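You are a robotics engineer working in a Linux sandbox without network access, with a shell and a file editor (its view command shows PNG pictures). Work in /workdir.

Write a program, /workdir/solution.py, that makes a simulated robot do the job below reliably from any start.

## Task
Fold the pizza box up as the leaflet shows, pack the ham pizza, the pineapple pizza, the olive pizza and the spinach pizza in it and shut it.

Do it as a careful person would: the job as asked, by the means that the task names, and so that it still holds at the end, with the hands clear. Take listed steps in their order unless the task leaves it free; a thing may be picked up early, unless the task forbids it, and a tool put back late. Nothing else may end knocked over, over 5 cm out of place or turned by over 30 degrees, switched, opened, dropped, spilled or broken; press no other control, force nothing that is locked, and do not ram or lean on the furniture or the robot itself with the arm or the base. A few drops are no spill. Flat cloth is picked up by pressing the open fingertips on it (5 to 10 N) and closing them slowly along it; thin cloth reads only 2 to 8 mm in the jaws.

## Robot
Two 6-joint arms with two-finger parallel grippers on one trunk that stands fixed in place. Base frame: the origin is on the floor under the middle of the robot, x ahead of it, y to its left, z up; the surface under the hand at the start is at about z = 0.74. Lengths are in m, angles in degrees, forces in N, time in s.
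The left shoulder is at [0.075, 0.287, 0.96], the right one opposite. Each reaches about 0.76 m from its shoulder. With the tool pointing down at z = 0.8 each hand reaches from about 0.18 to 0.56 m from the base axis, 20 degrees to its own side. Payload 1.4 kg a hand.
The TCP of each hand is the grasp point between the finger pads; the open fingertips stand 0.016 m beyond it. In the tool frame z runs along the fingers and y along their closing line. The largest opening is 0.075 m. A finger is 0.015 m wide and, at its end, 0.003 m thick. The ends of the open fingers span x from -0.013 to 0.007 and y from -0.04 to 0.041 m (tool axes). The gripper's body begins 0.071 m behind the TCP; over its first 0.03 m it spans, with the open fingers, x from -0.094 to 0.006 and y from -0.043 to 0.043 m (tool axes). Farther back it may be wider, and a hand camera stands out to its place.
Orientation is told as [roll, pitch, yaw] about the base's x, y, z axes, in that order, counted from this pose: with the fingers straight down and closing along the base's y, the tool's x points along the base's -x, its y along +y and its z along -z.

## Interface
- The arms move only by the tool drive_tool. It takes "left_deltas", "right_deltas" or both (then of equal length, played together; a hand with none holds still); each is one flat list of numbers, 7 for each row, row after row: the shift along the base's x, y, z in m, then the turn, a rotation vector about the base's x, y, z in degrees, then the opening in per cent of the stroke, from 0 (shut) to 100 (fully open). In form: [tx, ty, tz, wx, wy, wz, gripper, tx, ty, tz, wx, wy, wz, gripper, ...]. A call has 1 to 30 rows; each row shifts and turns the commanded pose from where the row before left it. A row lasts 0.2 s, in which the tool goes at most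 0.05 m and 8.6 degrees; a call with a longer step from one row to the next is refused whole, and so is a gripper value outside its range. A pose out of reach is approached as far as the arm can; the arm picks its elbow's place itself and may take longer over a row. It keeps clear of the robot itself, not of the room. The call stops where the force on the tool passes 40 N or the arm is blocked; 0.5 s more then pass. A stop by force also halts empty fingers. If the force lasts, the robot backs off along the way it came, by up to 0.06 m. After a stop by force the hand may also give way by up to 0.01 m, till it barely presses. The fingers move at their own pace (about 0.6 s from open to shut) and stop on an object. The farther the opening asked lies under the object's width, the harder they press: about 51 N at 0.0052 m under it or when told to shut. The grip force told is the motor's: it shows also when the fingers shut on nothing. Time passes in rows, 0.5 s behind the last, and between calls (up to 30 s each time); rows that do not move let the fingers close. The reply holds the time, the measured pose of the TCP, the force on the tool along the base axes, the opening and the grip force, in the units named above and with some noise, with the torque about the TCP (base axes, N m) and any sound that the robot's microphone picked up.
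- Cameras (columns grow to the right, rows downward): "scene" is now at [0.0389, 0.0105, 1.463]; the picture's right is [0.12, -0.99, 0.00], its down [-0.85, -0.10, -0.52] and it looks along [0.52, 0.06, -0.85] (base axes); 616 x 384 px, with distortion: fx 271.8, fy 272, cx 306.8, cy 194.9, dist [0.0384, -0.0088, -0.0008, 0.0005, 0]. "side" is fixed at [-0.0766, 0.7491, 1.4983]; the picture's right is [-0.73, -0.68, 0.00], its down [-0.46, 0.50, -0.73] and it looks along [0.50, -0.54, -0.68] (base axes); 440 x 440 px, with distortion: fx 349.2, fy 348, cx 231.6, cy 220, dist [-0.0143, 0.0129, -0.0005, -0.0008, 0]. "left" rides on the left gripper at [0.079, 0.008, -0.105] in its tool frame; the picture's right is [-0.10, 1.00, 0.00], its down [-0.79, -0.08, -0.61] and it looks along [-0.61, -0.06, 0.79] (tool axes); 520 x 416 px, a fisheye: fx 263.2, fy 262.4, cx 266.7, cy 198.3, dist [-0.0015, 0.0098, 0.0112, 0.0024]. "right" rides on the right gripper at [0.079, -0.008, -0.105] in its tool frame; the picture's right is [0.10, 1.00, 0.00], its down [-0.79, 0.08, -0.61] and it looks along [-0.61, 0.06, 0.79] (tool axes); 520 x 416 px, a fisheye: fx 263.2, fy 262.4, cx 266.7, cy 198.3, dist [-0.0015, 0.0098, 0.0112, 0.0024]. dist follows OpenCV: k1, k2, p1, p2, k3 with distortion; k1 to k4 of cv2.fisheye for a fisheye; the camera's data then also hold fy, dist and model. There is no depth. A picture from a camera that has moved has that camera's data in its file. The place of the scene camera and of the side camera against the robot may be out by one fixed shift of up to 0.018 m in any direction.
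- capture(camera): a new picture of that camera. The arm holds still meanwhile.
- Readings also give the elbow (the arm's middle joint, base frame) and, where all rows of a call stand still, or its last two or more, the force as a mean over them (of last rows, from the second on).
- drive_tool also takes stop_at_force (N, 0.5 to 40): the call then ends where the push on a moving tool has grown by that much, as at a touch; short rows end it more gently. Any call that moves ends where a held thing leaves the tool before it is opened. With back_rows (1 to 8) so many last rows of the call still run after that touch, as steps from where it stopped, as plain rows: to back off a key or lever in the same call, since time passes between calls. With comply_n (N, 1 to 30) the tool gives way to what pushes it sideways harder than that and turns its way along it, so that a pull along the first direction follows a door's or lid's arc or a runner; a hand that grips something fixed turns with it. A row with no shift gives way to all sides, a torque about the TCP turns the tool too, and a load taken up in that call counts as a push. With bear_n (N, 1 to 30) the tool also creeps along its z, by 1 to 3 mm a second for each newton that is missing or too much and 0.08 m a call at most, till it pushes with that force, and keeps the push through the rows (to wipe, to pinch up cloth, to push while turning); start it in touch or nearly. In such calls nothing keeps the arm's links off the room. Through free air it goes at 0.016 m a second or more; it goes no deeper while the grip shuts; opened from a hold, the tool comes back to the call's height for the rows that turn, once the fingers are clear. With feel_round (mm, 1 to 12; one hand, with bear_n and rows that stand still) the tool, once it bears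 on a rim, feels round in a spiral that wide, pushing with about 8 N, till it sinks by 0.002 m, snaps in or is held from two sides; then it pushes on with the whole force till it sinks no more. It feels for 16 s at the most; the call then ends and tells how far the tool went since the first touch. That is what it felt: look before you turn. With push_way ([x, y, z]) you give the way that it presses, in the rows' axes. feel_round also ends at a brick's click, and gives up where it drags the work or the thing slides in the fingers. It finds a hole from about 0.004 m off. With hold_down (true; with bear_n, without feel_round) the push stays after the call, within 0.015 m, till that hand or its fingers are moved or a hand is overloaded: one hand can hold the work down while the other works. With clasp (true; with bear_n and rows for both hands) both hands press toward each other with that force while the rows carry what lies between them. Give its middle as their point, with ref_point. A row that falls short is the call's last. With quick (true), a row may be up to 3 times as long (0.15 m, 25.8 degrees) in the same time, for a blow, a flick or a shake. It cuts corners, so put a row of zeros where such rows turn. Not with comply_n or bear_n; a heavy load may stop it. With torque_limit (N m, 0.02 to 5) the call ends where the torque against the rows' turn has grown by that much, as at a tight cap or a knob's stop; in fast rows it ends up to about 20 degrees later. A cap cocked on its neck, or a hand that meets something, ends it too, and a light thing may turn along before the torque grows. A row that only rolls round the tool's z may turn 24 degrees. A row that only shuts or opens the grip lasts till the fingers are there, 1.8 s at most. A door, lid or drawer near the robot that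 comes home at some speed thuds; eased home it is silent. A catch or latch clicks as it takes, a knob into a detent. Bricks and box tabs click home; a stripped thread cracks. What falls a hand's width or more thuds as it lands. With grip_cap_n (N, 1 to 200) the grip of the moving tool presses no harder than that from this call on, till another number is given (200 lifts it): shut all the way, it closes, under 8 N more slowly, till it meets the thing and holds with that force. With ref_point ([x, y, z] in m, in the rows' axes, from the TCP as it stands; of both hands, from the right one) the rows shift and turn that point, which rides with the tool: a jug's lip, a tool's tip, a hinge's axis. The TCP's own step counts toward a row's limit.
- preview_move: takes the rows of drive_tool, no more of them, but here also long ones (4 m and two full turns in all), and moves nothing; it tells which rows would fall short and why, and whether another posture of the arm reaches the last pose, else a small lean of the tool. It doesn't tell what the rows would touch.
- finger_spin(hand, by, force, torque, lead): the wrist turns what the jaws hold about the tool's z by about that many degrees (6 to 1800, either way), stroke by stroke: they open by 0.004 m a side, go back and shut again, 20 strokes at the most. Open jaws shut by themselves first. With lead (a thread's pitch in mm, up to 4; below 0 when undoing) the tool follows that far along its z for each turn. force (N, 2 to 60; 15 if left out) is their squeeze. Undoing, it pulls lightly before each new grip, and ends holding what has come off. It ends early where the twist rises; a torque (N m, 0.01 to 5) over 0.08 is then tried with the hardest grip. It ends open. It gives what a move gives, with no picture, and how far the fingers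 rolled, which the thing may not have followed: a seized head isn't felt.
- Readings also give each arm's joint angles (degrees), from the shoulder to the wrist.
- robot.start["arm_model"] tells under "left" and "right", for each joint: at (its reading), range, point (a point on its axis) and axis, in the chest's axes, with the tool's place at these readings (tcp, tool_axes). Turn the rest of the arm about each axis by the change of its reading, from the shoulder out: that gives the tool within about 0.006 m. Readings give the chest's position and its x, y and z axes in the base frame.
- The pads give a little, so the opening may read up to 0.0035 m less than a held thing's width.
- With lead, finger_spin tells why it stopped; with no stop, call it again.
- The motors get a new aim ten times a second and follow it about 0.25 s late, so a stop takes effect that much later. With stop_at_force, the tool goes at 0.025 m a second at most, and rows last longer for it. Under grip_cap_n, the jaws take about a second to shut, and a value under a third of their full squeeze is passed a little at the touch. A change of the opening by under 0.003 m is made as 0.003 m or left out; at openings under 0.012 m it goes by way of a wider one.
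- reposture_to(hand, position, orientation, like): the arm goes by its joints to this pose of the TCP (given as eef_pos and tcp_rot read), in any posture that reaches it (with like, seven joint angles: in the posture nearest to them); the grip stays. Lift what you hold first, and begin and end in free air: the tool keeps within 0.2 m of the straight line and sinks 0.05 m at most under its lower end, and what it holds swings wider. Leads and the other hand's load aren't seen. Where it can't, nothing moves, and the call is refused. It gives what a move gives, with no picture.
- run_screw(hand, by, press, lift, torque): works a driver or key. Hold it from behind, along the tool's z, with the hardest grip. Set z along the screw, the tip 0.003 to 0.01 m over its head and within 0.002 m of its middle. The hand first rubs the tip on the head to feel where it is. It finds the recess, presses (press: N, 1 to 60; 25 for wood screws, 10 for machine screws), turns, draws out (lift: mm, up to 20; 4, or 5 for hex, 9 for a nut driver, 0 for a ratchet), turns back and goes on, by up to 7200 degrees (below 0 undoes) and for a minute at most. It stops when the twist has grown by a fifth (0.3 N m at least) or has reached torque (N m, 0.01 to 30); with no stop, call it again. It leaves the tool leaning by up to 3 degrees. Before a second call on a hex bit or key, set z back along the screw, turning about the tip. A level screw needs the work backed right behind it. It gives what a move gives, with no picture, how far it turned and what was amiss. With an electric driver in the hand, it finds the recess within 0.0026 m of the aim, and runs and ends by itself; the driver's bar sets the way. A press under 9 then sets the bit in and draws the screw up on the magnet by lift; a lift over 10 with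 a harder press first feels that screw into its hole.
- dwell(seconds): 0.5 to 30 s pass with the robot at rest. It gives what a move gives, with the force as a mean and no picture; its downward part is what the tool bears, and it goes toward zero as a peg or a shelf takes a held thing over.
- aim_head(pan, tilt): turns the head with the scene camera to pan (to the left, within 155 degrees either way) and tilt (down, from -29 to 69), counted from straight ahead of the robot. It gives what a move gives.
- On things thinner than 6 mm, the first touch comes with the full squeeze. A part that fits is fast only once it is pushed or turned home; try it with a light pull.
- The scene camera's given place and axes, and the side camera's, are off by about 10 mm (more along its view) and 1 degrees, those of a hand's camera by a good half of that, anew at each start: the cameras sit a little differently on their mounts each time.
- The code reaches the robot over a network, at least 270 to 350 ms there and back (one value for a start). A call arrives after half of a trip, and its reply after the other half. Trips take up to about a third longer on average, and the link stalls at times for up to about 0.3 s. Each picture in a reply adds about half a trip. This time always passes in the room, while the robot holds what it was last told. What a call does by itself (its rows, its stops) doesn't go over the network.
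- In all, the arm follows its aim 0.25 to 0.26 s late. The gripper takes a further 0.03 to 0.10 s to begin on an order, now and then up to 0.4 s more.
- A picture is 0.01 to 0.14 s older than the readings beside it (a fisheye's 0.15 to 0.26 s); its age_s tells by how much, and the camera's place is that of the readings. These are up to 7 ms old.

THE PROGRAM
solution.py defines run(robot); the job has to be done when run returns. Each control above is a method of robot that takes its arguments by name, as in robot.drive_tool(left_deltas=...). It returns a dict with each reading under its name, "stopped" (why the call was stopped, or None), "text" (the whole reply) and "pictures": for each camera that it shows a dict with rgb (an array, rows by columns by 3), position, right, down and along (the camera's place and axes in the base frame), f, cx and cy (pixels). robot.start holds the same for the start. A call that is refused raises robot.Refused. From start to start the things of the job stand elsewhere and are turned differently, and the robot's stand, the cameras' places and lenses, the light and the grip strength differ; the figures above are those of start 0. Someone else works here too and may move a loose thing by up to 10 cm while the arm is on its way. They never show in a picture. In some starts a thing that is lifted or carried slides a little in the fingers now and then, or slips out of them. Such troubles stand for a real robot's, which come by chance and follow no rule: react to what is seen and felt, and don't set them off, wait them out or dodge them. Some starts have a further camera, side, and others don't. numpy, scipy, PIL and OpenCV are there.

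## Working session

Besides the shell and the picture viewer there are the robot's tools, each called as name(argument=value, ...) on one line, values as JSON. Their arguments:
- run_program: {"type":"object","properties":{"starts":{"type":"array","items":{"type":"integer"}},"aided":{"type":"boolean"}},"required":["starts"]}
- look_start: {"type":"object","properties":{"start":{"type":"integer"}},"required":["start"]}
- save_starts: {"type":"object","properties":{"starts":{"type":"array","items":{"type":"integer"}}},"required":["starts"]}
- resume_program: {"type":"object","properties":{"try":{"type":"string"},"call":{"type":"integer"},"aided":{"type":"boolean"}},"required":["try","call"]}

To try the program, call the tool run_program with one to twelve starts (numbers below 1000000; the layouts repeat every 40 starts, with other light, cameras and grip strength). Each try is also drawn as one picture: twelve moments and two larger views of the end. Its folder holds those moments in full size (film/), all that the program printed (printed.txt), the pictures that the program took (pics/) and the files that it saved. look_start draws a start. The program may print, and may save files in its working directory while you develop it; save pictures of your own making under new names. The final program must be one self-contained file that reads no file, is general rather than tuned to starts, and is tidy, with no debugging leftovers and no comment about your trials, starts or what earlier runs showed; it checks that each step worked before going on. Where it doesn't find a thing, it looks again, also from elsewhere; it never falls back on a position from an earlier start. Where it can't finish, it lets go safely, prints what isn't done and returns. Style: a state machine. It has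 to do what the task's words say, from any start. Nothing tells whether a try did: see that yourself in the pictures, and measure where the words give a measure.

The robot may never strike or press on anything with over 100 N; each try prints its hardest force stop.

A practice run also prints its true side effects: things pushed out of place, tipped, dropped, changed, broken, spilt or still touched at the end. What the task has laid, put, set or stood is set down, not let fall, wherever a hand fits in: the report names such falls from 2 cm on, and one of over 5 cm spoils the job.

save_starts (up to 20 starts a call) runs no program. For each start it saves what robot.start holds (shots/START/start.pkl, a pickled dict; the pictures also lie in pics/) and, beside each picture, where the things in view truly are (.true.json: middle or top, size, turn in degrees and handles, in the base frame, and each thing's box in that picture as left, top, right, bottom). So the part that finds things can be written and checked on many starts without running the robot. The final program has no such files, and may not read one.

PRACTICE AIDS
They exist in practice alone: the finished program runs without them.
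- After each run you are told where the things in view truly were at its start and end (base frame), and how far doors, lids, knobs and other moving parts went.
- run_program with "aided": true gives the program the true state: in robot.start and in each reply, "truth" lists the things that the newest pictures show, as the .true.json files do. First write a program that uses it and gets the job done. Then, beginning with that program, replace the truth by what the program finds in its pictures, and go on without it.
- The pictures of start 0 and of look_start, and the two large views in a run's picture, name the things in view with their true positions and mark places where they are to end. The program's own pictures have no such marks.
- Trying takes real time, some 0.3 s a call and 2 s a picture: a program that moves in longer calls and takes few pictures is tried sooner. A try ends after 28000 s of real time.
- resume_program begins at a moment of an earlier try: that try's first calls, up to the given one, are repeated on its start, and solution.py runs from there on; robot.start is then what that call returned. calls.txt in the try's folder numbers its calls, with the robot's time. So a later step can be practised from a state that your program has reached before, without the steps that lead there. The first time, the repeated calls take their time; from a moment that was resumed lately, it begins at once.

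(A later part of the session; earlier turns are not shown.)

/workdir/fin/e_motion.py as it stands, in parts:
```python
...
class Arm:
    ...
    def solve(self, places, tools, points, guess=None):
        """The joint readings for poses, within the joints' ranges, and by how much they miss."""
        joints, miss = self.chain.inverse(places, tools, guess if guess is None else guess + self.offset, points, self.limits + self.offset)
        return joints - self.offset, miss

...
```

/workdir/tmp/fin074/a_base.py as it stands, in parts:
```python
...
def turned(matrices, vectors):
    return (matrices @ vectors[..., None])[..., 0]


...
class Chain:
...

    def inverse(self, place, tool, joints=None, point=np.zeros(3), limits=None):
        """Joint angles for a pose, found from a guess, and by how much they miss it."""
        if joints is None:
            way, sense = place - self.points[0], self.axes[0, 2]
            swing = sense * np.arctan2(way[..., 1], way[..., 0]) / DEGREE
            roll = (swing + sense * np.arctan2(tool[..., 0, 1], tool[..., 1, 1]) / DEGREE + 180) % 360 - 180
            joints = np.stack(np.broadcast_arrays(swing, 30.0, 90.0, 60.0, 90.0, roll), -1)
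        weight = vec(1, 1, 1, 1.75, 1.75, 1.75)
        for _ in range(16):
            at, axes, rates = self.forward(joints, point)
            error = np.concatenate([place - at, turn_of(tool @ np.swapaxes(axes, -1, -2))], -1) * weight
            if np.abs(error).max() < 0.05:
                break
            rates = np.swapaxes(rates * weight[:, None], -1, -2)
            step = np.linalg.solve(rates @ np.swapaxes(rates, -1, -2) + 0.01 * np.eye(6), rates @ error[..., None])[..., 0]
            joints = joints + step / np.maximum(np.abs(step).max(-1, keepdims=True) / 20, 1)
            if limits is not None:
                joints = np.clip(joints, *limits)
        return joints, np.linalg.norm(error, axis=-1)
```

```bash
cd /workdir && cat src/dev3.py; cat exp3.py; cat tools/show.sh tools/ov.sh; cat tools/lk.py; cat tools/t32.py
```

```text
# ================================================================ DEV ONLY
import pickle, glob, time, traceback
np.set_printoptions(precision=1, suppress=True, linewidth=200)
TN = {'left lid wing': 'left wing', 'right lid wing': 'right wing', 'lid flap': 'flap'}
AB = {n: {'lid': 'lid', 'flap': 'flap'}.get(n, ''.join(w[0] for w in n.split())) for n in NAMES}
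fi = lambda v: ' '.join('%d' % round(x) for x in v)

class Tap:
    def __init__(s, robot, job): s.r, s.job, s.n, s.start, s.Refused = robot, job, 0, robot.start, robot.Refused
    def __getattr__(s, name):
        def call(**k):
            s.n += 1; r = getattr(s.r, name)(**k); s.job.see(r); return r
        return call

class Dev(Job):
    def __init__(s, robot):
        s.joints = []; s.T, s.shown, s.f, s.cks, s.looks, s.clock = {}, None, open('dev.txt', 'w'), [], [], 0
        tap = Tap(robot, s); ck = None
        if 'arm_model' not in robot.start or robot.start['clock'] > 0:
            st = robot.start; key = np.r_[st['clock'] * 20, st['left_joint angles'], st['right_joint angles']]
            all_ = [c for f in sorted(glob.glob('/workdir/runs/*/ck.pkl')) for c in pickle.load(open(f, 'rb'))]
            ck = min(all_, key=lambda c: np.abs(c['key'] - key).sum()); print('resume', ck['state'], ck['n'], np.abs(ck['key'] - key).sum().round(1))
            tap.start = {**ck['start'], **{k: v for k, v in st.items() if k != 'arm_model'}}; tap.n = ck['n']
        super().__init__(tap)
        s.start = {k: v for k, v in tap.start.items() if k != 'pictures'}
        if ck:
            s.belief.state, s.belief.spread = ck['belief']; s.T = ck['T']; s.state = State[ck['state']]
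            s.__dict__.update(ck['job'])
            for h, a in s.arms.items():
                a.__dict__.update(ck['arms'][h]); a.want = Pose(**a.want)
        s.see(robot.start)
    def see(s, r):
        for t in r.get('truth', []) or []:
            n = t['name'].replace('pizza box ', ''); s.T[TN.get(n, n)] = t
        if 'left_eef_pos' in r: s.last = r; s.clock = r['clock']
    def truth(s):
        t = s.T.get('pizza box')
        if not t: return s.belief.state[:17].copy()
        return np.r_[1000 * np.array(t['centre'][:2]), (t['yaw'] + 270) % 360 - 180, [s.T[n]['now'] if n in s.T else 0 for n in NAMES[1:]]]
    def log(s, *a): s.f.write(' '.join(map(str, (s.robot.n, *a))) + '\n'); s.f.flush()
    def angtxt(s, v, old=None): return ' '.join('%s=%d' % (AB[n], round(a)) for k, (n, a) in enumerate(zip(NAMES[1:], v[3:])) if abs(a - (0 if old is None else old[3 + k])) > 1.6)
    def send(s, arm, rows, cap):
        n = s.clicks; stop, short = super().send(arm, rows, cap)
        s.extra = (stop[:90] if stop else '') + ' CLICK' * (s.clicks - n) + (' '.join(l[-110:] for l in s.last['text'].splitlines() if 'short by' in l))
        if s.extra: s.log('!!', s.extra)
        return stop, short
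    def stroke(s, flap, angle):
        s.log('STROKE', flap.panel, round(angle), '%ds' % s.clock); return super().stroke(flap, angle)
    def show(s, tag, arm):
        tr = s.truth(); o, A = table_frame(*tr[:3]); r = s.last; h = arm.name
        if s.shown is None: s.shown = np.zeros(17)
        ch = s.angtxt(tr, s.shown); box = fi(tr[:3]) if np.abs(tr[:3] - s.shown[:3]).max() > 1.5 else ''
        m = np.abs(tr - s.shown) > 1.6; m[:3] = bool(box); s.shown[m] = tr[m]
        s.log(tag, '%s[%s] e[%s] F[%s] w%.0f/%.0f |' % (h[0].upper(), fi((arm.place() - o) @ A), fi((arm.place() - arm.want.place) @ A), fi(-np.array(r[h + '_wrist_force']) @ A), arm.width, r[h + '_grasp_force']), box, ch)
    def do(s, arm, poses, frame=None):
        frame = frame or s.belief.frame()
        for _, g in groupby(poses, lambda p: p.cap):
            g = list(g); cut = [k + 1 for k, p in enumerate(g[:-1]) if p.hold >= SPLIT]
            for a, b in zip([0] + cut, cut + [len(g)]):
                super().do(arm, g[a:b], frame); s.show('do', arm)
    def travel(s, arm, pose, frame=None):
        super().travel(arm, pose, frame); s.show('go', arm)
    def picture(s, arm=None, view=None, frame=None):
        p = super().picture(arm, view, frame); p.n = s.robot.n; p.truth = s.truth(); return p
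    def study(s, pictures, panel=None, angles=(), moved=4):
        picture = pictures[-1]
        s.looks.append(dict(pics=[dict(n=p.n, cam=p.name, joints=p.joints) for p in pictures], n=picture.n, belief=(s.belief.state.copy(), s.belief.spread.copy()), panel=panel, angles=list(angles), moved=moved, truth=picture.truth))
        t = time.process_time(); fit = super().study(pictures, panel, angles, moved); t = time.process_time() - t
        e = s.belief.state[:17] - picture.truth
        s.log('SEE', picture.n, picture.name, panel or '', 'FAIL' if not fit else 'sh %.2f' % fit.share() + (' %.2f a=%d' % (fit.share(panel), s.belief[panel]) if panel else ''), 'err', e[:3], ' '.join('%s%+d' % (AB[n], round(x)) for n, x in zip(NAMES[1:], e[3:]) if abs(x) > 3), '%.1fs' % t)
        return fit
    def level(s, flap, roll):
        r = super().level(flap, roll); s.log('LEVEL %.1f %.2f' % (r, 0.5 - s.left.moment @ s.belief.frame()[1] @ np.cross(UP, flap.out) / (flap.force * s.left.width))); return r
    def drive(s, arm, aims, cap):
        super().drive(arm, aims, cap)
        s.joints.append(dict(n=s.robot.n, h=arm.name, wanted=arm.wanted.copy(), trim=arm.trim.copy(), lead=arm.lead.copy(), read=arm.read_joints.copy(), sent=arm.chain.inverse(*arm.sent, arm.wanted)[0], push=arm.want.push.copy(), z=arm.want.place[2] - TABLE, rows=len(aims)))
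    def calibrate(s, arm):
        super().calibrate(arm); s.log('offset', arm.name, arm.offset, s.belief.state[MOUNT[arm.name]])
    def checkpoint(s):
        s.robot.dwell(seconds=0.5); r = s.last
        s.cks.append(dict(key=np.r_[r['clock'] * 20, r['left_joint angles'], r['right_joint angles']], n=s.robot.n, state=s.state.name, start=s.start, T=dict(s.T),
            belief=(s.belief.state.copy(), s.belief.spread.copy()), job={k: pickle.loads(pickle.dumps(getattr(s, k))) for k in KEEP},
            arms={h: {**{k: np.copy(getattr(a, k)) for k in ('wanted', 'lead', 'trim', 'given')}, 'sent': a.sent, 'last_aim': getattr(a, 'last_aim', None), 'want': dict(a.want.__dict__)} for h, a in s.arms.items()}))
        s.save(); s.log('CHECKPOINT', s.state.name)
    def save(s):
        pickle.dump(s.joints, open('joints.pkl', 'wb')); pickle.dump(s.cks, open('ck.pkl', 'wb')); pickle.dump((s.start, s.looks), open('looks.pkl', 'wb'))
    def arrange(s, ways, later=()):
        s.checkpoint(); w = super().arrange(ways, later)
        s.log('ARRANGE', type(w).__name__, getattr(w, 'panel', ''), [w is x for x in ways].index(True), 'room %d' % s.room(w.needs())[0]); return w
    def carry(s, placing, grip):
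        s.log('CARRY', placing, grip.place); super().carry(placing, grip)
    def step(s):
        old = s.state
        try: super().step()
        except Exception:
            tb = traceback.format_exc(); print('CRASH'); s.log('CRASH', tb); s.setbacks[s.state] += 1; s.free_hands()
        tr = s.truth()
        if old is not s.state:
            line = '%s %ds [%s] %s' % (old.name, s.clock, fi(tr[:3]), s.angtxt(tr, getattr(s, 'told', None))); s.told = tr; s.log('==', line)
        if s.setbacks[s.state] >= MAX_SETBACKS and SKIP and s.state.name != STOP_AFTER:
            s.log('SKIP', s.state.name); s.belief.reset(np.arange(17), tr, [6, 6, 2] + [2] * 14); s.state = list(State)[list(State).index(s.state) + 1]
        if old.name == STOP_AFTER and old is not s.state or s.setbacks[s.state] >= MAX_SETBACKS or s.clock > CLOCK_CAP:
            s.checkpoint(); raise SystemExit
    def free_hands(s):
        s.log('SETBACK', s.angtxt(s.truth())); super().free_hands()

def run(robot):
    job = Dev(robot); globals()['print'] = lambda *a, **k: job.log('PRINT', *a)
    try:
        job.run()
    except SystemExit:
        pass
    finally:
        job.save()
SKIP, CLOCK_CAP = True, 2300
KEEP = ('things', 'board', 'packed', 'folded')

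_T = [(0.2576, 0.0868), (0.2945, 0.1553), (0.2596, 0.0776), (0.3065, 0.1336), (0.3224, 0.0771), (0.352, 0.1836), (0.3022, 0.1448), (0.3319, 0.2156), (0.2681, 0.057), (0.2866, 0.1703), (0.322, 0.0809), (0.3213, 0.0971), (0.3259, 0.2256), (0.3178, 0.1057), (0.2705, 0.0433), (0.297, 0.1525), (0.2556, 0.0944), (0.317, 0.2368), (0.2677, 0.0559), (0.2984, 0.1526), (0.2876, 0.2689), (0.3152, 0.1049), (0.292, 0.1602), (0.3014, 0.1427), (0.3224, 0.0883), (0.3025, 0.1404), (0.3061, 0.1274), (0.2722, 0.03), (0.3121, 0.2419), (0.2676, 0.0469), (0.2579, 0.0958), (0.3042, 0.1363), (0.3029, 0.1407), (0.3276, 0.2217), (0.2953, 0.1555), (0.3589, 0.1637), (0.3053, 0.13), (0.2654, 0.0637), (0.3589, 0.1637), (0.3075, 0.124)]
def _survey(s):
    global LIFT_PINCH, STROKE_PINCH
    k = int(np.argmin(np.abs(np.array(_T) - s.start['left_eef_pos'][:2]).sum(1)))
    LIFT_PINCH, STROKE_PINCH = [(8.5, 7), (11, 8.5), (7, 5.5)][k % 3]; s.log('VARIANT', k, LIFT_PINCH, time.time())
    return Job.survey(s)
Dev.survey = _survey
CLOCK_CAP, SKIP = 2300, False
#!/bin/bash
# show.sh RUN FROM TO [go]
awk -v a=$2 -v b=$3 '$1>=a && $1<=b' /workdir/runs/$1/dev.txt | if [ -z "$4" ]; then grep -v " go "; else cat; fi | sed 's/SEE [0-9]*/SEE/; s/ [0-9.]*s$//; s/  */ /g; s/(the readings.*//; s/the force on the tool passed its limit at//' | cut -c1-120
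#!/bin/bash
# ov.sh RUN : overview
for d in $(ls -d /workdir/runs/$1_start* | sort -t t -k3 -n); do echo "--- ${d##*start} $(grep VARIANT $d/dev.txt | cut -d' ' -f4)"; grep -E "==|PRINT|CRASH" $d/dev.txt | sed 's/\[[^]]*\]//g; s/  */ /g; s/PRINT Setback in [^:]*:/!/; s/== //; s/; the commanded.*//; s/(the readings.*//' | grep -v "SURVEY\|SECOND" | cut -c1-90 | awk '{printf "%s; ", $0} END{print ""}'; done
import sys; sys.path.insert(0,'/workdir/tools')
from vis import *
np.set_printoptions(precision=1,suppress=True,linewidth=200)
def looks(run):
    st,L=pickle.load(open(f'/workdir/runs/{run}/looks.pkl','rb'))
    ch={h:Chain(st['arm_model'][h],np.array(st['chest position'])) for h in HANDS}
    files=[f for f in sorted(glob.glob(f'/workdir/runs/{run}/pics/*.png'),key=lambda f:int(os.path.basename(f).split('_')[0])) if not os.path.basename(f).startswith('000')]
    caps=[int(l.split()[0]) for l in open(f'/workdir/runs/{run}/calls.txt') if 'capture' in l]
    F=dict(zip(caps[::-1],files[::-1]))
    for l in L:
        l['run']=run
        for p in l['pics']: p['file']=F.get(p['n']); p['ch']=ch
    return L
def pic_of(l):
    f=l['file']; d=json.load(open(f[:-4]+'.json')); d['rgb']=cv2.imread(f)[:,:,::-1].copy(); h=l['cam']
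    arm=types.SimpleNamespace(chain=l['ch'][h],read_joints=l['joints']) if h in HANDS else None
    return Picture(h,d,arm)
def belief_of(l):
    b=Belief(); b.state,b.spread=(x.copy() for x in l['belief']); return b
from lk import *
ims=[]
for a in sys.argv[1:]:
    r,n=a.split(':'); l=[l for l in looks(r) if l['n']==int(n)][0]; tr=l['truth']; row=[]
    for p in map(pic_of,l['pics']):
        b=belief_of(l); b.reset(FOLDS,tr[3:],.01); row.append(draw(b,p,b.state,1.2))
    ims+=row
while len(ims)%2: ims.append(ims[0]*0)
cv2.imwrite('tmp/m.png',np.vstack([np.hstack(ims[k:k+2]) for k in range(0,len(ims),2)]))
```

```bash
cd /workdir
python3 - <<'E'
import sys; sys.path.insert(0,'tools'); from sub import *
sub('a','''            rates = np.swapaxes(rates * weight[:, None], -1, -2)
            step = np.linalg.solve(rates @ np.swapaxes(rates, -1, -2) + 0.01 * np.eye(6), rates @ error[..., None])[..., 0]
            joints = joints + step / np.maximum(np.abs(step).max(-1, keepdims=True) / 20, 1)
            if limits is not None:
                joints = np.clip(joints, *limits)
        return joints, np.linalg.norm(error, axis=-1)''','''            rates = np.swapaxes(rates * weight[:, None], -1, -2)
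            pull = turned(rates, error)
            rates = rates * ~((joints <= limits[0]) & (pull < 0) | (joints >= limits[1]) & (pull > 0))[..., None]
            damping = (0.01 + 1.5e-4 * (error ** 2).sum(-1))[..., None, None] * np.eye(6)
            step = np.linalg.solve(rates @ np.swapaxes(rates, -1, -2) + damping, rates @ error[..., None])[..., 0]
            joints = np.clip(joints + step / np.maximum(np.abs(step).max(-1, keepdims=True) / 20, 1), *limits)
        return joints, np.linalg.norm(error, axis=-1)''')
sub('a','point=np.zeros(3), limits=None):','point=np.zeros(3), limits=(-np.inf, np.inf)):')
E
cat tools/t42.py | head -40; tools/ov.sh 076
```

```text
from plan import *
np.set_printoptions(precision=0,suppress=True,linewidth=200)
def per(j,way,p):
    fr=table_frames(np.array([p],float))
    print(p,'box %d'%j.box_room(np.array([p],float))[0],{h:np.array([j.arms[h].room_for([q],fr,j.things.values())[0] for q in P]) for h,P in way.needs().items()})
if __name__=='__main__':
    j=make(int(sys.argv[1])); E=lambda n,a:j.belief.expect(n,a,1); E('left side',88); E('right side',88)
    for p in [(380,180,10),(340,180,10),(300,180,10),(260,180,10),(300,160,20),(260,160,20),(240,140,30),(300,200,0),(260,220,-10)]: per(j,Ear(RIGHT,BACK),p)
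    for n in NAMES:
        if 'ear' in n: E(n,90)
    E('inner wall',90); E('front wall',33)
    for p in [(460,160,-10),(440,160,0),(420,160,0),(400,160,10),(440,160,10),(420,180,10)]: per(j,FrontWall(),p)
--- 1 11
144 SIDES 321s ls=83 rs=84; 314 EARS 747s lfe=86 rfe=83 lbe=95 rbe=89; 396 INNER_WALL 942s lfe=84 wt=11 iw=63; 487 FRONT_WALL 1130s rs=81 fw=37 wt=14; 537 LOCK 1229s ls=89 rs=89 lfe=90 rfe=90 fw=89 wt=88 iw=91; 730 LID_EDGES 1657s lw=93 rw=81 flap=76; 760 BACK_WALL 1745s bw=39 lw=91; 845 PACK 1901s ; 868 ! the lid is not where it should be; 880 ! the lid is not where it should be; 892 ! the lid is not where it should be; 
--- 2 7
152 SIDES 359s ls=84 rs=83 lfe=-5 lbe=-5; 191 ! the right back ear is not where it should be; 339 EARS 847s lfe=86 rfe=82 lbe=94 rbe=92; 424 INNER_WALL 1039s ls=83 lfe=84 wt=7 iw=80; 474 FRONT_WALL 1149s rs=80 lfe=86 fw=38; 536 LOCK 1273s ls=89 rs=89 lfe=90 rfe=90 fw=89 wt=84 iw=95; 704 LID_EDGES 1676s lw=81 rw=85 flap=77; 734 BACK_WALL 1761s bw=38; 819 PACK 1910s ; 856 ! the lid does not stay shut; 866 ! the left hand falls short; 875 ! the right hand falls short; 
--- 3 8.5
157 SIDES 343s ls=84 rs=85; 321 EARS 744s lfe=85 rfe=83 lbe=96 rbe=89; 392 INNER_WALL 906s ls=82 lfe=81 wt=6 iw=81; 454 FRONT_WALL 1034s rs=82 lfe=85 fw=39; 512 LOCK 1151s ls=89 rs=89 lfe=90 rfe=90 fw=89 wt=88 iw=92; 676 LID_EDGES 1527s wt=86 lw=82 rw=91 flap=79; 706 BACK_WALL 1613s bw=39; 791 PACK 1764s ; 828 ! the lid does not stay shut; 840 ! the lid is not where it should be; 853 ! the lid is not where it should be; 
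--- 4 11
129 SIDES 301s ls=83 rs=83; 293 EARS 699s ls=85 lfe=87 rfe=83 lbe=96 rbe=90; 402 INNER_WALL 962s ls=82 lfe=84 wt=82 iw=7; 493 ! the front wall is not where it should be; 511 ! the front wall is not where it should be; 529 ! the front wall is not where it should be; 
--- 32 7
186 SIDES 406s ls=84 rs=84; 213 ! the right back ear is not where it should be; 373 EARS 881s lfe=88 rfe=81 lbe=96 rbe=89; 485 INNER_WALL 1143s lfe=84 wt=79 iw=6; 571 FRONT_WALL 1315s rs=82 fw=32; 691 LOCK 1554s ls=88 rs=88 lfe=90 rfe=90 fw=89 wt=70 iw=104; 977 LID_EDGES 2168s lfe=87 iw=52 lw=80 rw=78 flap=77; 1007 BACK_WALL 2258s rfe=86 rbe=90 fw=52 wt=64 iw=54 bw=39; 1100 PACK 2452s ls=90 fw=48 iw=56; 
--- 33 8.5
143 SIDES 329s ls=84 rs=85; 181 ! the right back ear is not where it should be; 199 ! the right back ear is not where it should be; 349 EARS 893s lfe=88 rfe=82 lbe=95 rbe=83; 448 INNER_WALL 1121s rfe=74 wt=14 iw=76; 515 FRONT_WALL 1256s rs=79 rfe=82 fw=38; 568 LOCK 1380s ls=89 rs=89 lfe=90 rfe=90 fw=89 wt=87 iw=92; 782 LID_EDGES 1880s lbe=84 lw=88 rw=75 flap=79; 812 BACK_WALL 1968s bw=14 lid=34 lw=93; 912 PACK 2156s bw=12 lid=32; 949 ! the lid is not where it should be; 960 ! the left hand falls short; 
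--- 34 11
117 SIDES 284s ls=84 rs=85; 155 ! the right back ear is not where it should be; 305 EARS 802s lfe=85 rfe=84 lbe=95 rbe=86; 379 INNER_WALL 980s ls=83 lfe=81 wt=4 iw=80; 442 FRONT_WALL 1115s lfe=85 fw=35; 486 LOCK 1211s ls=89 rs=89 lfe=90 rfe=90 fw=89 wt=86 iw=93; 645 LID_EDGES 1581s lw=83 rw=84 flap=78; 675 BACK_WALL 1671s rbe=90 bw=40; 758 ! the pizza is gone; 770 ! the box is not where it should be; 803 ! the box is not where it should be; 
--- 35 7
172 SIDES 388s ls=84 rs=83; 210 ! the right back ear is not where it should be; 371 EARS 922s lfe=87 rfe=84 lbe=94 rbe=91; 382 ! stopped in row 1 (left hand): the force on the tool passed its limit at 40 N ; 460 INNER_WALL 1132s ls=81 lfe=81 wt=6 iw=81; 524 FRONT_WALL 1281s ls=83 lfe=86 fw=36; 567 LOCK 1371s ls=89 rs=89 lfe=90 rfe=90 fw=89 wt=82 iw=97; 780 ! the left hand falls short; 791 ! the left hand falls short; 802 ! the left hand falls short; 
--- 36 8.5
117 SIDES 256s ls=84 rs=84; 282 EARS 675s lfe=86 rfe=84 lbe=95 rbe=91; 353 INNER_WALL 835s ls=83 lfe=83 wt=12 iw=73; 392 FRONT_WALL 911s fw=33; 432 LOCK 992s ls=89 rs=89 lfe=90 rfe=90 fw=89 wt=88 iw=91; 808 ! the flap does not stay up; 821 ! the box is not where it should be; 833 ! the box is not where it should be; 
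--- 37 11
132 SIDES 316s ls=84 rs=84 lbe=-4; 302 EARS 736s lfe=86 rfe=84 lbe=96 rbe=88; 387 INNER_WALL 938s ls=82 lfe=80 wt=11 iw=80; 437 FRONT_WALL 1050s lfe=86 fw=40; 488 LOCK 1152s ls=89 rs=89 lfe=90 rfe=90 fw=89 wt=82 iw=96; 632 LID_EDGES 1471s lw=90 rw=86 flap=74; 662 BACK_WALL 1559s rbe=90 bw=40; 747 PACK 1711s ; 787 SHUT 1816s lbe=90 lid=90 flap=90; 787 PRINT The box is folded, packed and shut.; 
--- 38 7
186 SIDES 392s ls=83 rs=84; 362 EARS 830s lfe=85 rfe=82 lbe=93 rbe=89; 451 ! the inner wall is not where it should be; 477 INNER_WALL 1107s ls=83 lfe=83 wt=77 iw=8; 537 FRONT_WALL 1221s fw=29; 561 ! the front wall is not where it should be; 652 LOCK 1477s ls=90 rs=90 lfe=90 rfe=90 fw=89 wt=94 iw=85; 888 ! the right wing does not stay up; 900 ! the box is not where it should be; 1049 LID_EDGES 2328s lw=82 rw=93 flap=76; 
--- 39 8.5
160 SIDES 367s ls=84 rs=83; 348 EARS 866s lfe=87 rfe=83 lbe=96 rbe=93; 438 INNER_WALL 1082s ls=82 lfe=84 wt=5 iw=80; 499 FRONT_WALL 1216s ls=84 rs=81 lfe=86 fw=37; 550 LOCK 1314s ls=89 rs=89 lfe=90 rfe=90 fw=89 wt=86 iw=94; 692 ! the left wing does not stay up; 831 LID_EDGES 1948s wt=84 iw=95 lw=97 rw=81 flap=75; 861 BACK_WALL 2035s bw=39 lw=91; 946 PACK 2183s ; 948 ! the left hand falls short; 984 ! the lid is not where it should be; 
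```

```bash
cd /workdir && tools/show.sh 076_start4 293 402; echo; tools/show.sh 076_start37 302 387
```

```text
293 do R[-6 -70 86] e[2 4 -3] F[-7 -6 0] w0/42 | 
293 == EARS 699s [470 93 -10] ls=85 lfe=87 rfe=83 lbe=96 rbe=90
295 CHECKPOINT INNER_WALL
295 CARRY [440. 60. 10.] [35. 94. 28.]
298 SEE left sh 0.94 err [-6.3 1.5 -0.3] 
300 do L[27 98 27] e[-2 4 -1] F[-2 0 -2] w40/0 | 
301 do L[27 96 30] e[2 -1 2] F[11 -2 0] w2/26 | 474 89 -10 ls=89
302 do L[28 100 28] e[1 -3 0] F[-8 5 2] w2/26 | 448 53 9 
303 do L[35 97 94] e[7 -5 1] F[-1 0 2] w26/0 | ls=85
306 SEE left sh 0.95 err [-5.9 4. -0.5] 
306 ARRANGE Flap inner wall 1 room 14
312 SEE left sh 0.89 err [-7.7 2.7 -0.3] ls+3
312 STROKE inner wall 0
314 do L[-138 26 21] e[0 3 -2] F[-1 1 -3] w75/0 | 
315 do L[-138 25 9] e[0 2 1] F[-1 0 -3] w75/0 | 
316 do L[-157 25 4] e[-2 2 5] F[4 -5 -7] w75/0 | 
317 do L[-158 26 2] e[-3 3 0] F[3 -1 -25] w75/0 | 
317 LEVEL 2.4 0.70
318 do L[-155 25 2] e[-7 3 -1] F[8 -3 -23] w60/10 | 443 53 10 
319 do L[-140 26 2] e[-1 4 -1] F[7 -3 -19] w47/0 | 446 53 10 wt=5
320 do L[-124 12 95] e[6 -10 5] F[0 -1 2] w75/0 | 
326 SEE left inner wall sh 0.86 0.90 a=3 err [-8.4 2.3 -0.2] ls+3 wt-5 iw+4
326 STROKE inner wall 4
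328 do L[-139 26 23] e[0 3 -2] F[-1 0 -4] w75/0 | 
329 do L[-138 22 9] e[1 0 1] F[-2 0 -4] w75/0 | 
330 do L[-158 24 4] e[-2 1 5] F[5 -6 -8] w75/0 | 
331 do L[-160 25 2] e[-4 3 0] F[4 0 -25] w75/0 | 
331 LEVEL 2.4 0.77
332 do L[-155 25 2] e[-8 3 -1] F[8 -3 -23] w60/8 | 441 53 10 
333 do L[-143 26 2] e[-4 3 -1] F[6 -1 -19] w49/6 | 443 53 10 wt=27 iw=16
334 do L[-125 15 95] e[4 -7 5] F[1 0 4] w75/0 | wt=8 iw=1
340 SEE left inner wall sh 0.86 0.93 a=9 err [-8.6 3.5 -0.2] ls+3 wt-8 iw+8
340 STROKE inner wall 9
342 do L[-134 27 27] e[1 4 -2] F[0 0 -2] w75/0 | 
343 do L[-134 26 8] e[0 2 0] F[0 -1 -2] w75/0 | 
344 do L[-134 25 2] e[-5 2 -1] F[5 -1 -22] w75/0 | 
345 do L[-145 28 3] e[-11 5 0] F[12 -4 -19] w47/10 | 448 54 10 lfe=83 wt=39 iw=16
346 do L[-132 13 94] e[3 -9 4] F[-1 0 3] w73/0 | ls=82 wt=16 iw=3
352 SEE left inner wall sh 0.88 0.93 a=17 err [-9.1 3.1 0.1] ls+4 wt-15 iw+15
352 STROKE inner wall 19
354 do L[-134 26 34] e[-1 4 -2] F[0 -1 -2] w73/0 | 
355 do L[-135 26 8] e[-2 3 0] F[0 0 -1] w73/0 | 
356 do L[-134 25 2] e[-4 1 -1] F[5 0 -21] w73/0 | 450 54 10 
357 do L[-144 27 2] e[-9 3 -1] F[12 -4 -20] w47/6 | 454 55 10 wt=48 iw=16
358 do L[-136 13 95] e[4 -10 5] F[0 -2 3] w73/0 | lfe=81 wt=22 iw=4
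364 SEE left inner wall sh 0.87 0.87 a=25 err [-10. 3.8 0.3] ls+5 wt-20 iw+21
364 STROKE inner wall 27
366 do L[-133 26 40] e[-2 3 -3] F[1 0 -3] w73/0 | 
367 do L[-133 25 9] e[-2 2 1] F[-1 1 -2] w73/0 | 
368 do L[-130 24 2] e[-1 0 -1] F[5 -1 -20] w73/0 | 457 54 10 
369 do L[-137 26 2] e[-5 2 -1] F[11 -4 -20] w47/6 | 460 55 10 wt=58 iw=18
370 do L[-133 16 95] e[5 -8 5] F[0 -1 3] w73/0 | wt=28 iw=5
376 SEE left inner wall sh 0.86 0.74 a=16 err [-9.3 2.6 0.4] ls+4 wt-26 iw+11
376 STROKE inner wall 18
378 do L[-134 24 34] e[-1 3 -2] F[-1 1 -3] w73/0 | 
379 do L[-135 23 7] e[-2 2 -1] F[-1 0 -2] w73/0 | 
380 do L[-135 23 2] e[-4 1 -1] F[6 1 -21] w73/0 | 462 55 10 
381 do L[-137 24 6] e[-8 1 3] F[9 -3 -17] w3/15 | wt=120 iw=12
382 do L[-131 15 93] e[3 -6 3] F[0 0 3] w74/0 | wt=60 iw=7
388 SEE left inner wall sh 0.84 0.82 a=64 err [-6.9 3.4 0.6] ls+3 wt-58 iw+58
388 STROKE inner wall 67
390 do L[-131 26 61] e[-3 5 -3] F[0 1 -2] w74/0 | 
391 do L[-129 21 9] e[-1 0 1] F[0 1 -3] w74/0 | 
392 do L[-125 22 2] e[0 -1 -1] F[4 1 -20] w73/0 | 464 54 10 
393 do L[-129 21 3] e[-6 -1 0] F[10 -4 -16] w8/6 | 461 54 10 lfe=84 wt=134
395 do L[-132 23 5] e[-4 -3 2] F[18 -9 -20] w3/21 | 467 53 11 wt=138 iw=2
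396 do L[-127 16 95] e[7 -8 5] F[0 -1 2] w74/0 | wt=82 iw=7
402 SEE left inner wall sh 0.79 0.74 a=89 err [-4.6 2.7 0.2] ls+3 lfe-4 rfe-3 wt-80 iw+83
402 == INNER_WALL 962s [468 54 10] ls=82 lfe=84 wt=82 iw=7

302 do R[-1 -78 86] e[0 4 -3] F[-7 -6 2] w0/36 | 
302 == EARS 736s [465 40 -9] lfe=86 rfe=84 lbe=96 rbe=88
304 CHECKPOINT INNER_WALL
304 CARRY [440. 80. 10.] [35. 94. 28.]
307 SEE left sh 0.87 err [-3.2 -7.1 -1.3] 
309 do L[33 86 31] e[-2 0 3] F[-1 1 -2] w40/0 | 
310 do L[32 86 29] e[-2 0 1] F[2 -1 -5] w2/27 | ls=90
311 do L[33 89 29] e[1 -5 1] F[-9 4 -1] w2/28 | 443 81 10 
312 do L[40 89 90] e[8 -5 -3] F[0 0 2] w26/0 | ls=86
315 SEE left sh 0.95 err [-0.8 -7. -1.4] 
315 ARRANGE Flap inner wall 1 room 8
321 SEE left sh 0.94 err [-0.1 -7.3 -1.4] 
321 STROKE inner wall 0
323 do L[-133 17 20] e[-1 3 -2] F[0 -1 -3] w75/0 | 
324 do L[-134 17 7] e[-2 3 -1] F[-1 1 -2] w75/0 | 
325 do L[-153 15 4] e[-4 1 4] F[6 -5 -8] w75/0 | 
326 do L[-153 17 2] e[-4 3 0] F[4 2 -25] w75/0 | 
326 LEVEL 2.4 0.39
327 do L[-149 16 2] e[-7 3 0] F[9 -1 -24] w58/15 | 438 81 10 
328 do L[-129 15 3] e[2 2 0] F[7 -1 -21] w49/0 | 
329 do L[-116 7 93] e[5 -6 3] F[-1 -2 4] w75/0 | 
335 SEE left inner wall sh 0.86 0.97 a=1 err [ 0.2 -6.4 -1. ] 
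335 STROKE inner wall 1
337 do L[-134 17 22] e[-2 3 -1] F[-2 0 -2] w75/0 | 
338 do L[-133 16 8] e[-1 2 0] F[0 1 -2] w75/0 | 
339 do L[-151 13 4] e[-2 -2 5] F[6 -4 -8] w75/0 | 
340 do L[-151 14 2] e[-2 0 0] F[5 0 -25] w75/0 | 
340 LEVEL 2.4 0.44
341 do L[-147 14 2] e[-6 0 0] F[10 -1 -24] w61/10 | 434 81 10 
342 do L[-134 14 3] e[-6 1 0] F[8 -2 -21] w51/6 | wt=22 iw=18
343 do L[-113 2 96] e[8 -11 6] F[1 -1 3] w75/0 | wt=6 iw=3
349 SEE left inner wall sh 0.84 0.88 a=14 err [-0.7 -7.1 -1.1] ls+3 wt-7 iw+11
349 STROKE inner wall 13
351 do L[-128 16 32] e[-1 2 -1] F[-1 0 -3] w75/0 | 
352 do L[-130 17 6] e[-3 4 -2] F[0 0 -3] w75/0 | 
353 do L[-128 15 3] e[-5 2 0] F[6 -1 -24] w75/0 | 436 81 10 
354 do L[-137 16 3] e[-12 2 0] F[12 -3 -19] w47/12 | 438 83 11 lfe=82 wt=22 iw=36
355 do L[-124 5 94] e[5 -9 4] F[-1 0 3] w74/0 | ls=83 lfe=81 wt=8 iw=13
361 SEE left inner wall sh 0.90 0.90 a=14 err [-1.2 -7.4 -1.2] ls+3 wt-9
361 STROKE inner wall 14
363 do L[-130 16 32] e[-3 3 -2] F[0 1 -3] w74/0 | 
364 do L[-130 16 8] e[-2 2 0] F[0 1 -3] w74/0 | 
365 do L[-128 14 3] e[-3 0 0] F[4 1 -23] w73/0 | 440 83 11 
366 do L[-138 16 3] e[-9 1 0] F[11 -2 -19] w43/7 | 444 83 11 wt=17 iw=54
367 do L[-126 3 94] e[5 -11 4] F[-1 0 2] w73/0 | wt=7 iw=25
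373 SEE left inner wall sh 0.90 0.89 a=31 err [-1. -7.3 -1. ] ls+4 wt-7 iw+6
373 STROKE inner wall 31
375 do L[-128 16 43] e[-4 3 -3] F[1 0 -2] w73/0 | 
376 do L[-126 15 9] e[-2 2 1] F[1 0 -3] w73/0 | 
377 do L[-120 14 3] e[0 -1 0] F[5 0 -21] w73/0 | 
378 do L[-120 13 4] e[0 -1 1] F[4 0 -16] w13/1 | wt=19 iw=126
380 do L[-129 14 9] e[-8 -1 6] F[10 -2 -19] w3/23 | 446 83 11 wt=7 iw=135
381 do L[-123 4 96] e[6 -11 6] F[-1 -1 3] w73/0 | wt=11 iw=80
387 SEE left inner wall sh 0.89 0.91 a=91 err [-0.8 -6.7 -1.1] ls+3 wt-11 iw+11
387 == INNER_WALL 938s [446 83 11] ls=82 lfe=80 wt=11 iw=80
```

```bash
cd /workdir && tools/show.sh 076_start39 550 700 | grep -v " do .*| $" | cut -c1-110
```

```text
550 SEE left front wall sh 0.85 0.81 a=87 err [ 2.3 10.2 2.4] lfe-4 rfe-6 lw+3
550 == LOCK 1314s [412 73 8] ls=89 rs=89 lfe=90 rfe=90 fw=89 wt=86 iw=94
551 CHECKPOINT LID_EDGES
551 CARRY [200. 80. 20.] [35. 94. 28.]
554 SEE left sh 0.95 err [ 0.6 11. 2.3] lfe-4 rfe-6 lw+3
557 do L[34 108 26] e[-1 0 -2] F[2 0 4] w2/28 | 411 71 8 ls=90
558 do L[29 98 29] e[12 -2 1] F[-5 3 4] w2/29 | 216 80 18 wt=84 bw=-2
559 do L[25 95 96] e[9 -5 3] F[-1 -2 4] w26/0 | bw=0
562 SEE left sh 0.90 err [-2.7 1.3 1.9] lfe-4 rfe-6
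562 ARRANGE Flap left wing 3 room 21
568 SEE left sh 0.93 err [0.5 3.6 2.3] lfe-4 rfe-6
568 STROKE left wing 3
573 LEVEL 2.4 0.66
574 do L[255 99 1] e[-3 6 -1] F[3 -9 -22] w57/9 | 216 83 19 
582 SEE left left wing sh 0.98 1.00 a=3 err [0.7 4.1 1.7] lfe-4 rfe-6 lw+3
582 STROKE left wing 4
587 LEVEL 2.4 0.45
596 SEE left left wing sh 0.96 1.00 a=5 err [0.9 3.6 2.3] lfe-4 rfe-6 lw+6
596 STROKE left wing 6
601 LEVEL 2.4 0.68
602 do L[256 99 2] e[-3 7 0] F[2 -8 -21] w57/11 | 216 87 20 
610 SEE left left wing sh 0.95 1.00 a=3 err [0.7 3.5 1.8] lfe-4 rfe-6 lw+3
610 STROKE left wing 4
615 LEVEL 2.4 0.79
616 do L[257 100 2] e[-2 5 0] F[2 -8 -22] w60/10 | 215 90 20 
624 SEE left left wing sh 0.96 1.00 a=4 err [1.7 3.4 2.4] lfe-4 rfe-6 lw+4
624 STROKE left wing 4
629 LEVEL 2.4 0.58
630 do L[255 100 1] e[-5 8 -1] F[3 -9 -24] w56/11 | 215 93 21 rbe=92
638 SEE left left wing sh 0.96 1.00 a=5 err [1.3 2.9 2. ] lfe-4 rfe-6 lw+5
638 STROKE left wing 6
643 LEVEL 2.4 0.67
644 do L[256 102 2] e[-2 8 -1] F[3 -9 -22] w58/15 | 215 96 21 
645 do L[258 85 4] e[-1 0 1] F[3 -7 -20] w42/0 | lw=6
652 SEE left left wing sh 0.95 1.00 a=9 err [1.4 4.4 2.3] lfe-4 rfe-6 lw+3
652 STROKE left wing 9
656 do L[255 78 2] e[-2 2 -1] F[1 -4 -23] w74/0 | 217 95 21 
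657 do L[257 99 6] e[-1 18 3] F[0 -9 -17] w35/10 | lw=49
658 do L[270 91 95] e[13 -1 5] F[0 0 2] w73/0 | 216 93 20 lw=22
664 SEE left left wing sh 0.94 1.00 a=21 err [0.5 5.3 2.1] lfe-4 rfe-6
664 STROKE left wing 21
669 do L[258 76 5] e[-1 3 2] F[4 -6 -18] w21/0 | lw=123
671 do L[258 84 10] e[-1 11 7] F[3 -5 -17] w3/19 | lw=141
672 do L[268 84 95] e[10 -1 5] F[2 1 3] w74/0 | 218 92 20 lw=82
678 SEE left left wing sh 0.96 0.97 a=79 err [0.3 4.7 2. ] lfe-4 rfe-6
678 STROKE left wing 80
683 do L[257 66 6] e[-2 0 3] F[3 -7 -16] w9/25 | lw=162
686 do L[266 65 97] e[7 -2 7] F[1 0 4] w73/0 | lw=98
692 SEE left left wing sh 0.97 1.00 a=97 err [0.9 4.5 2. ] lfe-4 rfe-6
692 PRINT Setback in folding up the wings and the flap of the lid: the left wing does not stay up
692 SETBACK ls=89 rs=89 lfe=90 rfe=90 lbe=95 rbe=92 fw=89 wt=84 iw=95 lw=98
697 SEE scene sh 0.97 err [-1.5 3.7 2.3] ls+4 lfe-4 rfe-6
698 CHECKPOINT LID_EDGES
698 ARRANGE Flap left wing 1 room 20
```

```bash
cd /workdir && for s in 36 38 35; do echo "--- $s"; awk '/== LOCK/{f=1} f' runs/076_start$s/dev.txt | grep -E "SEE|STROKE|PRINT|ARRANGE|CARRY|!!|==" | sed 's/SEE [0-9]* //; s/ [0-9.]*s$//; s/  */ /g; s/err \[[^]]*\]//; s/left //g; s/STROKE /S:/' | cut -c1-70 | awk '{printf "%s; ", $0} END{print ""}'; done
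```

```text
--- 36
432 == LOCK 992s [429 127 6] ls=89 rs=89 lfe=90 rfe=90 fw=89 wt=88 iw=; 433 CARRY [220. 100. 20.] [35. 94. 28.]; 436 sh 0.96  lfe-5 rfe-7 fw-3 wt+3; 444 sh 0.94  lfe-5 rfe-7 wt+3; 444 ARRANGE Flap wing 3 room 21; 450 sh 0.95  lfe-5 rfe-7 wt+3; 450 S:wing 2; 464 wing sh 0.96 1.00 a=4  lfe-5 rfe-7 wt+3; 464 S:wing 5; 478 wing sh 0.96 1.00 a=13  lfe-5 rfe-7 wt+3; 478 S:wing 13; 490 wing sh 0.95 1.00 a=32  lfe-5 rfe-7 wt+3 lw-3; 490 S:wing 32; 504 wing sh 0.97 1.00 a=91  lfe-5 rfe-7 wt+3; 505 ARRANGE Flap right wing 0 room 15; 511 sh 0.95  lfe-5 rfe-7 wt+3 lw+4; 511 S:right wing 3; 526 right wing sh 0.90 0.87 a=17  lfe-5 rfe-7 wt+3 lw+5; 526 S:right wing 18; 538 right wing sh 0.87 0.90 a=30  lfe-5 rfe-7 wt+3 lw+5 rw-5; 538 S:right wing 30; 552 right wing sh 0.93 0.94 a=83  lfe-5 rfe-7 wt+3 lw+4; 553 ARRANGE Flap flap 1 room 13; 559 sh 0.89  lfe-5 rfe-7 lbe+3 fw+4 iw+4 lw+4; 559 S:flap 0; 573 flap sh 0.91 0.96 a=20  lfe-5 rfe-6 lbe+4 fw+5 lw+4; 573 S:flap 21; 587 flap sh 0.87 0.75 a=4  lfe-5 rfe-6 lbe+5 fw+5 lw+3 flap-32; 587 S:flap 4; 612 flap FAIL  lfe-5 rfe-6 lbe+5 fw+5 lw+3 flap-32; 618 flap sh 0.81 0.72 a=-3  ls+3 lfe-5 rfe-5 lbe+4 fw+10 lw+4 flap-40; 618 S:flap -4; 651 flap FAIL  ls+4 lfe-5 rfe-5 lbe+4 fw+10 lw+4 flap-40; 657 flap sh 0.83 0.73 a=-6  ls+3 lfe-5 rfe-5 lbe+5 fw+10 lw+5 flap-42; 657 S:flap -6; 683 flap FAIL  ls+3 lfe-5 rfe-5 lbe+5 fw+10 lw+5 flap-42; 689 flap sh 0.82 0.76 a=-2  ls+4 lfe-5 rfe-5 lbe+6 fw+12 lw+5 flap-39; 689 S:flap -2; 717 flap FAIL  ls+4 lfe-5 rfe-5 lbe+6 fw+12 lw+5 flap-39; 723 flap sh 0.83 0.75 a=0  ls+4 lfe-5 rfe-7 lbe+5 fw+12 lw+5 flap-37; 723 S:flap -1; 759 flap FAIL  ls+4 lfe-5 rfe-7 lbe+5 fw+12 lw+5 flap-37; 765 flap sh 0.81 0.72 a=0  ls+4 lfe-5 rfe-3 lbe+4 fw+8 lw+5 flap-36; 765 S:flap 1; 790 flap FAIL  ls+4 lfe-5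 rfe-3 lbe+4 fw+8 lw+5 flap-36; 796 flap sh 0.85 0.75 a=9  ls+3 lfe-5 rfe-7 lbe+4 fw+8 lw+4 flap-27; 796 S:flap 9; 808 flap sh 0.89 0.91 a=76  ls+4 lfe-5 rfe-8 lbe+5 fw+7 lw+3; 808 PRINT Setback in folding up the wings and the flap of the lid: the; 814 scene FAIL  ls+4 lfe-5 rfe-8 lbe+5 fw+7 lw+3; 815 CARRY [200. 300. 10.] [35. 94. 28.]; 816 !! r as the arm can: row 23 (row 23: joint 4 at its end (1 is at t; 818 FAIL  ls+4 lfe-5 rfe-8 lbe+5 fw+7 lw+3; 821 FAIL  ls+4 lfe-5 rfe-8 lbe+5 fw+7 lw+3; 821 PRINT Setback in folding up the wings and the flap of the lid: the; 826 scene FAIL  ls+4 lfe-5 rfe-8 lbe+5 fw+7 lw+3; 827 CARRY [260. 60. 10.] [-35. 94. 28.]; 830 FAIL  ls+4 lfe-5 rfe-8 lbe+5 fw+7 lw+3; 833 FAIL  ls+4 lfe-5 rfe-8 lbe+5 fw+7 lw+3; 833 PRINT Setback in folding up the wings and the flap of the lid: the; 
--- 38
652 == LOCK 1477s [407 133 13] ls=90 rs=90 lfe=90 rfe=90 fw=89 wt=94 i; 653 CARRY [280. 140. 40.] [35. 94. 28.]; 656 sh 0.90  lfe-4 rfe-7 wt-4 iw+7; 664 sh 0.93  lfe-4 rfe-7 wt-4 iw+7; 664 ARRANGE Flap wing 3 room 21; 670 sh 0.92  lfe-4 rfe-7 wt-4 iw+7; 670 S:wing 2; 684 wing sh 0.96 1.00 a=0  lfe-4 rfe-7 wt-4 iw+7; 684 S:wing 1; 698 wing sh 0.97 1.00 a=3  lfe-4 rfe-7 wt-4 iw+7; 698 S:wing 3; 712 wing sh 0.95 1.00 a=10  lfe-4 rfe-7 wt-4 iw+7; 712 S:wing 11; 724 wing sh 0.93 0.98 a=29  lfe-4 rfe-7 wt-4 iw+7; 724 S:wing 30; 738 wing sh 0.93 1.00 a=81  lfe-4 rfe-7 wt-4 iw+7; 739 ARRANGE Flap right wing 2 room 10; 745 sh 0.95  lfe-4 rfe-7 wt-4 iw+7; 745 S:right wing 3; 760 right wing sh 0.94 0.88 a=5  lfe-4 rfe-7 wt-4 iw+7 rw+5; 760 S:right wing 5; 774 right wing sh 0.99 0.96 a=6  lfe-4 rfe-7 wt-4 iw+7 rw+6; 774 S:right wing 6; 788 right wing sh 0.95 0.92 a=6  lfe-4 rfe-7 wt-4 iw+7 rw+6; 788 S:right wing 6; 806 right wing sh 0.95 0.88 a=4  lfe-4 rfe-7 wt-4 iw+7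 rw+4; 807 CARRY [200. 200. 40.] [200. 90.5 22. ]; 810 sh 0.91  lfe-4 rfe-7 wt-4 iw+7 rw+3; 818 sh 0.91  lfe-4 rfe-7 wt-4 iw+7 rw+3; 818 ARRANGE Flap right wing 0 room 18; 818 S:right wing 5; 832 right wing sh 0.96 0.92 a=6  lfe-4 rfe-7 wt-4 iw+7 rw+6; 832 S:right wing 7; 846 right wing sh 0.96 0.88 a=5  lfe-4 rfe-7 wt-4 iw+7 rw+5; 846 S:right wing 5; 860 right wing sh 0.97 0.88 a=6  lfe-4 rfe-7 wt-4 iw+7 rw+6; 860 S:right wing 6; 874 right wing sh 0.97 0.88 a=5  lfe-4 rfe-7 wt-4 iw+7 rw+5; 874 S:right wing 5; 888 right wing sh 0.96 0.88 a=5  lfe-4 rfe-7 wt-4 iw+7 rw+4; 888 PRINT Setback in folding up the wings and the flap of the lid: the; 893 scene FAIL  lfe-4 rfe-7 wt-4 iw+7 rw+4; 894 CARRY [200. 300. 10.] [35. 94. 28.]; 897 FAIL  lfe-4 rfe-7 wt-4 iw+7 rw+4; 900 FAIL  lfe-4 rfe-7 wt-4 iw+7 rw+4; 900 PRINT Setback in folding up the wings and the flap of the lid: the; 905 scene sh 0.91  ls+5 rs+5 lfe-4 rfe-9 fw-10 wt-4 iw+7 rw+4; 906 ARRANGE Flap right wing 0 room 18; 912 right wing sh 0.94 0.88 a=5  ls+5 rs+5 lfe-4 rfe-10 fw-10 wt-4 iw+; 912 S:right wing 5; 926 right wing sh 0.97 0.89 a=9  ls+5 rs+5 lfe-4 rfe-11 fw-10 wt-4 iw+; 926 S:right wing 10; 938 right wing sh 0.97 0.88 a=8  ls+5 rs+5 lfe-4 rfe-11 fw-10 wt-4 iw+; 938 S:right wing 0; 952 right wing sh 0.96 0.88 a=4  ls+5 rs+5 lfe-4 rfe-11 fw-10 wt-4 iw+; 952 S:right wing 5; 971 right wing sh 0.97 0.89 a=13  ls+5 rs+5 lfe-4 rfe-11 fw-10 wt-4 iw; 971 S:right wing 13; 983 right wing sh 0.97 0.95 a=32  ls+5 rs+5 lfe-4 rfe-11 fw-10 wt-4 iw; 983 S:right wing 32; 997 right wing sh 0.97 0.94 a=96  ls+5 rs+5 lfe-4 rfe-11 fw-10 wt-4 iw; 998 ARRANGE Flap flap 1 room 12; 1004 flap sh 0.90 0.97 a=0  lfe-4 rfe-11 wt-10 iw+4; 1004 S:flap 1; 1023 flap sh 0.92 1.00 a=17  lfe-4 rfe-11 wt-16 iw+11; 1023 S:flap 17; 1035 flap sh 0.91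 0.98 a=33  lfe-4 rfe-11 wt-17 iw+13 flap+3; 1035 S:flap 33; 1049 flap sh 0.90 0.93 a=77  lfe-4 rfe-11 wt-19 iw+15; 1049 == LID_EDGES 2328s [191 171 39] lw=82 rw=93 flap=76; 
--- 35
567 == LOCK 1371s [425 89 7] ls=89 rs=89 lfe=90 rfe=90 fw=89 wt=82 iw=; 568 CARRY [200. 100. 20.] [35. 94. 28.]; 571 sh 0.91  lfe-4 rfe-6 wt+6; 579 sh 0.98  lfe-4 rfe-6 wt+7; 579 ARRANGE Flap wing 1 room 20; 585 sh 0.93  lfe-4 rfe-6 wt+7; 585 S:wing 3; 599 wing sh 0.91 1.00 a=14  lfe-4 rfe-6 wt+7; 599 S:wing 15; 611 wing sh 0.92 1.00 a=36  lfe-4 rfe-6 wt+7; 611 S:wing 36; 625 wing sh 0.93 0.97 a=80  lfe-4 rfe-6 wt+7; 625 S:wing 81; 639 wing sh 0.89 0.95 a=96  lfe-4 rfe-6 wt+7; 640 ARRANGE Flap right wing 0 room 15; 646 sh 0.93  lfe-4 rfe-6 wt+7; 646 S:right wing 3; 660 right wing sh 0.95 0.96 a=10  lfe-4 rfe-6 wt+7 rw+7; 660 S:right wing 11; 672 right wing sh 0.97 1.00 a=11  lfe-4 rfe-6 wt+7 rw+6; 672 S:right wing 0; 687 right wing sh 0.94 0.96 a=16  lfe-4 rfe-6 wt+7; 687 S:right wing 17; 699 right wing sh 0.93 0.92 a=26  lfe-4 rfe-6 wt+7 rw-10; 699 S:right wing 27; 713 right wing sh 0.95 0.96 a=79  lfe-4 rfe-6 wt+7; 713 S:right wing 79; 727 right wing sh 0.94 0.91 a=96  lfe-4 rfe-6 wt+7; 728 ARRANGE Flap flap 1 room 13; 734 sh 0.89  lfe-4 rfe-6 lbe+4 wt+6 iw-4; 734 S:flap 1; 750 flap sh 0.91 1.00 a=13  ls+3 lfe-4 rfe-5 lbe+4 wt+4; 750 S:flap 14; 762 flap sh 0.88 0.85 a=13  ls+4 lfe-4 rfe-7 lbe+5 flap-12; 762 S:flap 14; 774 flap sh 0.88 0.81 a=19  ls+4 lfe-4 rfe-6 lbe+5 flap-16; 775 CARRY [200. 100. 20.] [35. 94. 28.]; 778 sh 0.79  ls+4 lfe-4 rfe-6 lbe+5 iw-3 flap-15; 779 !! ed as far as the arm can: row 7 (row 7: the arm would meet the ; 780 !! hed as far as the arm can: row 1 (row 1: the arm would meet the; 780 PRINT Setback in folding up the wings and the flap of the lid: the; 785 scene sh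 0.93  ls+5 rs+3 lfe-4 rfe-6 lbe+3 iw-4 rw+4 flap-14; 786 CARRY [200. 100. 20.] [35. 94. 28.]; 789 sh 0.73  ls+5 lfe-4 rfe-6 lbe+3 iw-4 rw+4 flap-13; 790 !! ed as far as the arm can: row 7 (row 7: the arm would meet the ; 791 !! ed as far as the arm can: row 1 (row 1: the arm would meet the ; 791 PRINT Setback in folding up the wings and the flap of the lid: the; 796 scene sh 0.92  ls+5 rs+3 lfe-4 rfe-6 iw-4 rw+4 flap-12; 797 CARRY [200. 100. 20.] [35. 94. 28.]; 800 sh 0.76  ls+5 rs+3 lfe-4 rfe-6 iw-4 rw+4 flap-7; 801 !! ed as far as the arm can: row 7 (row 7: the arm would meet the ; 802 !! ed as far as the arm can: row 1 (row 1: the arm would meet the ; 802 PRINT Setback in folding up the wings and the flap of the lid: the; 
```

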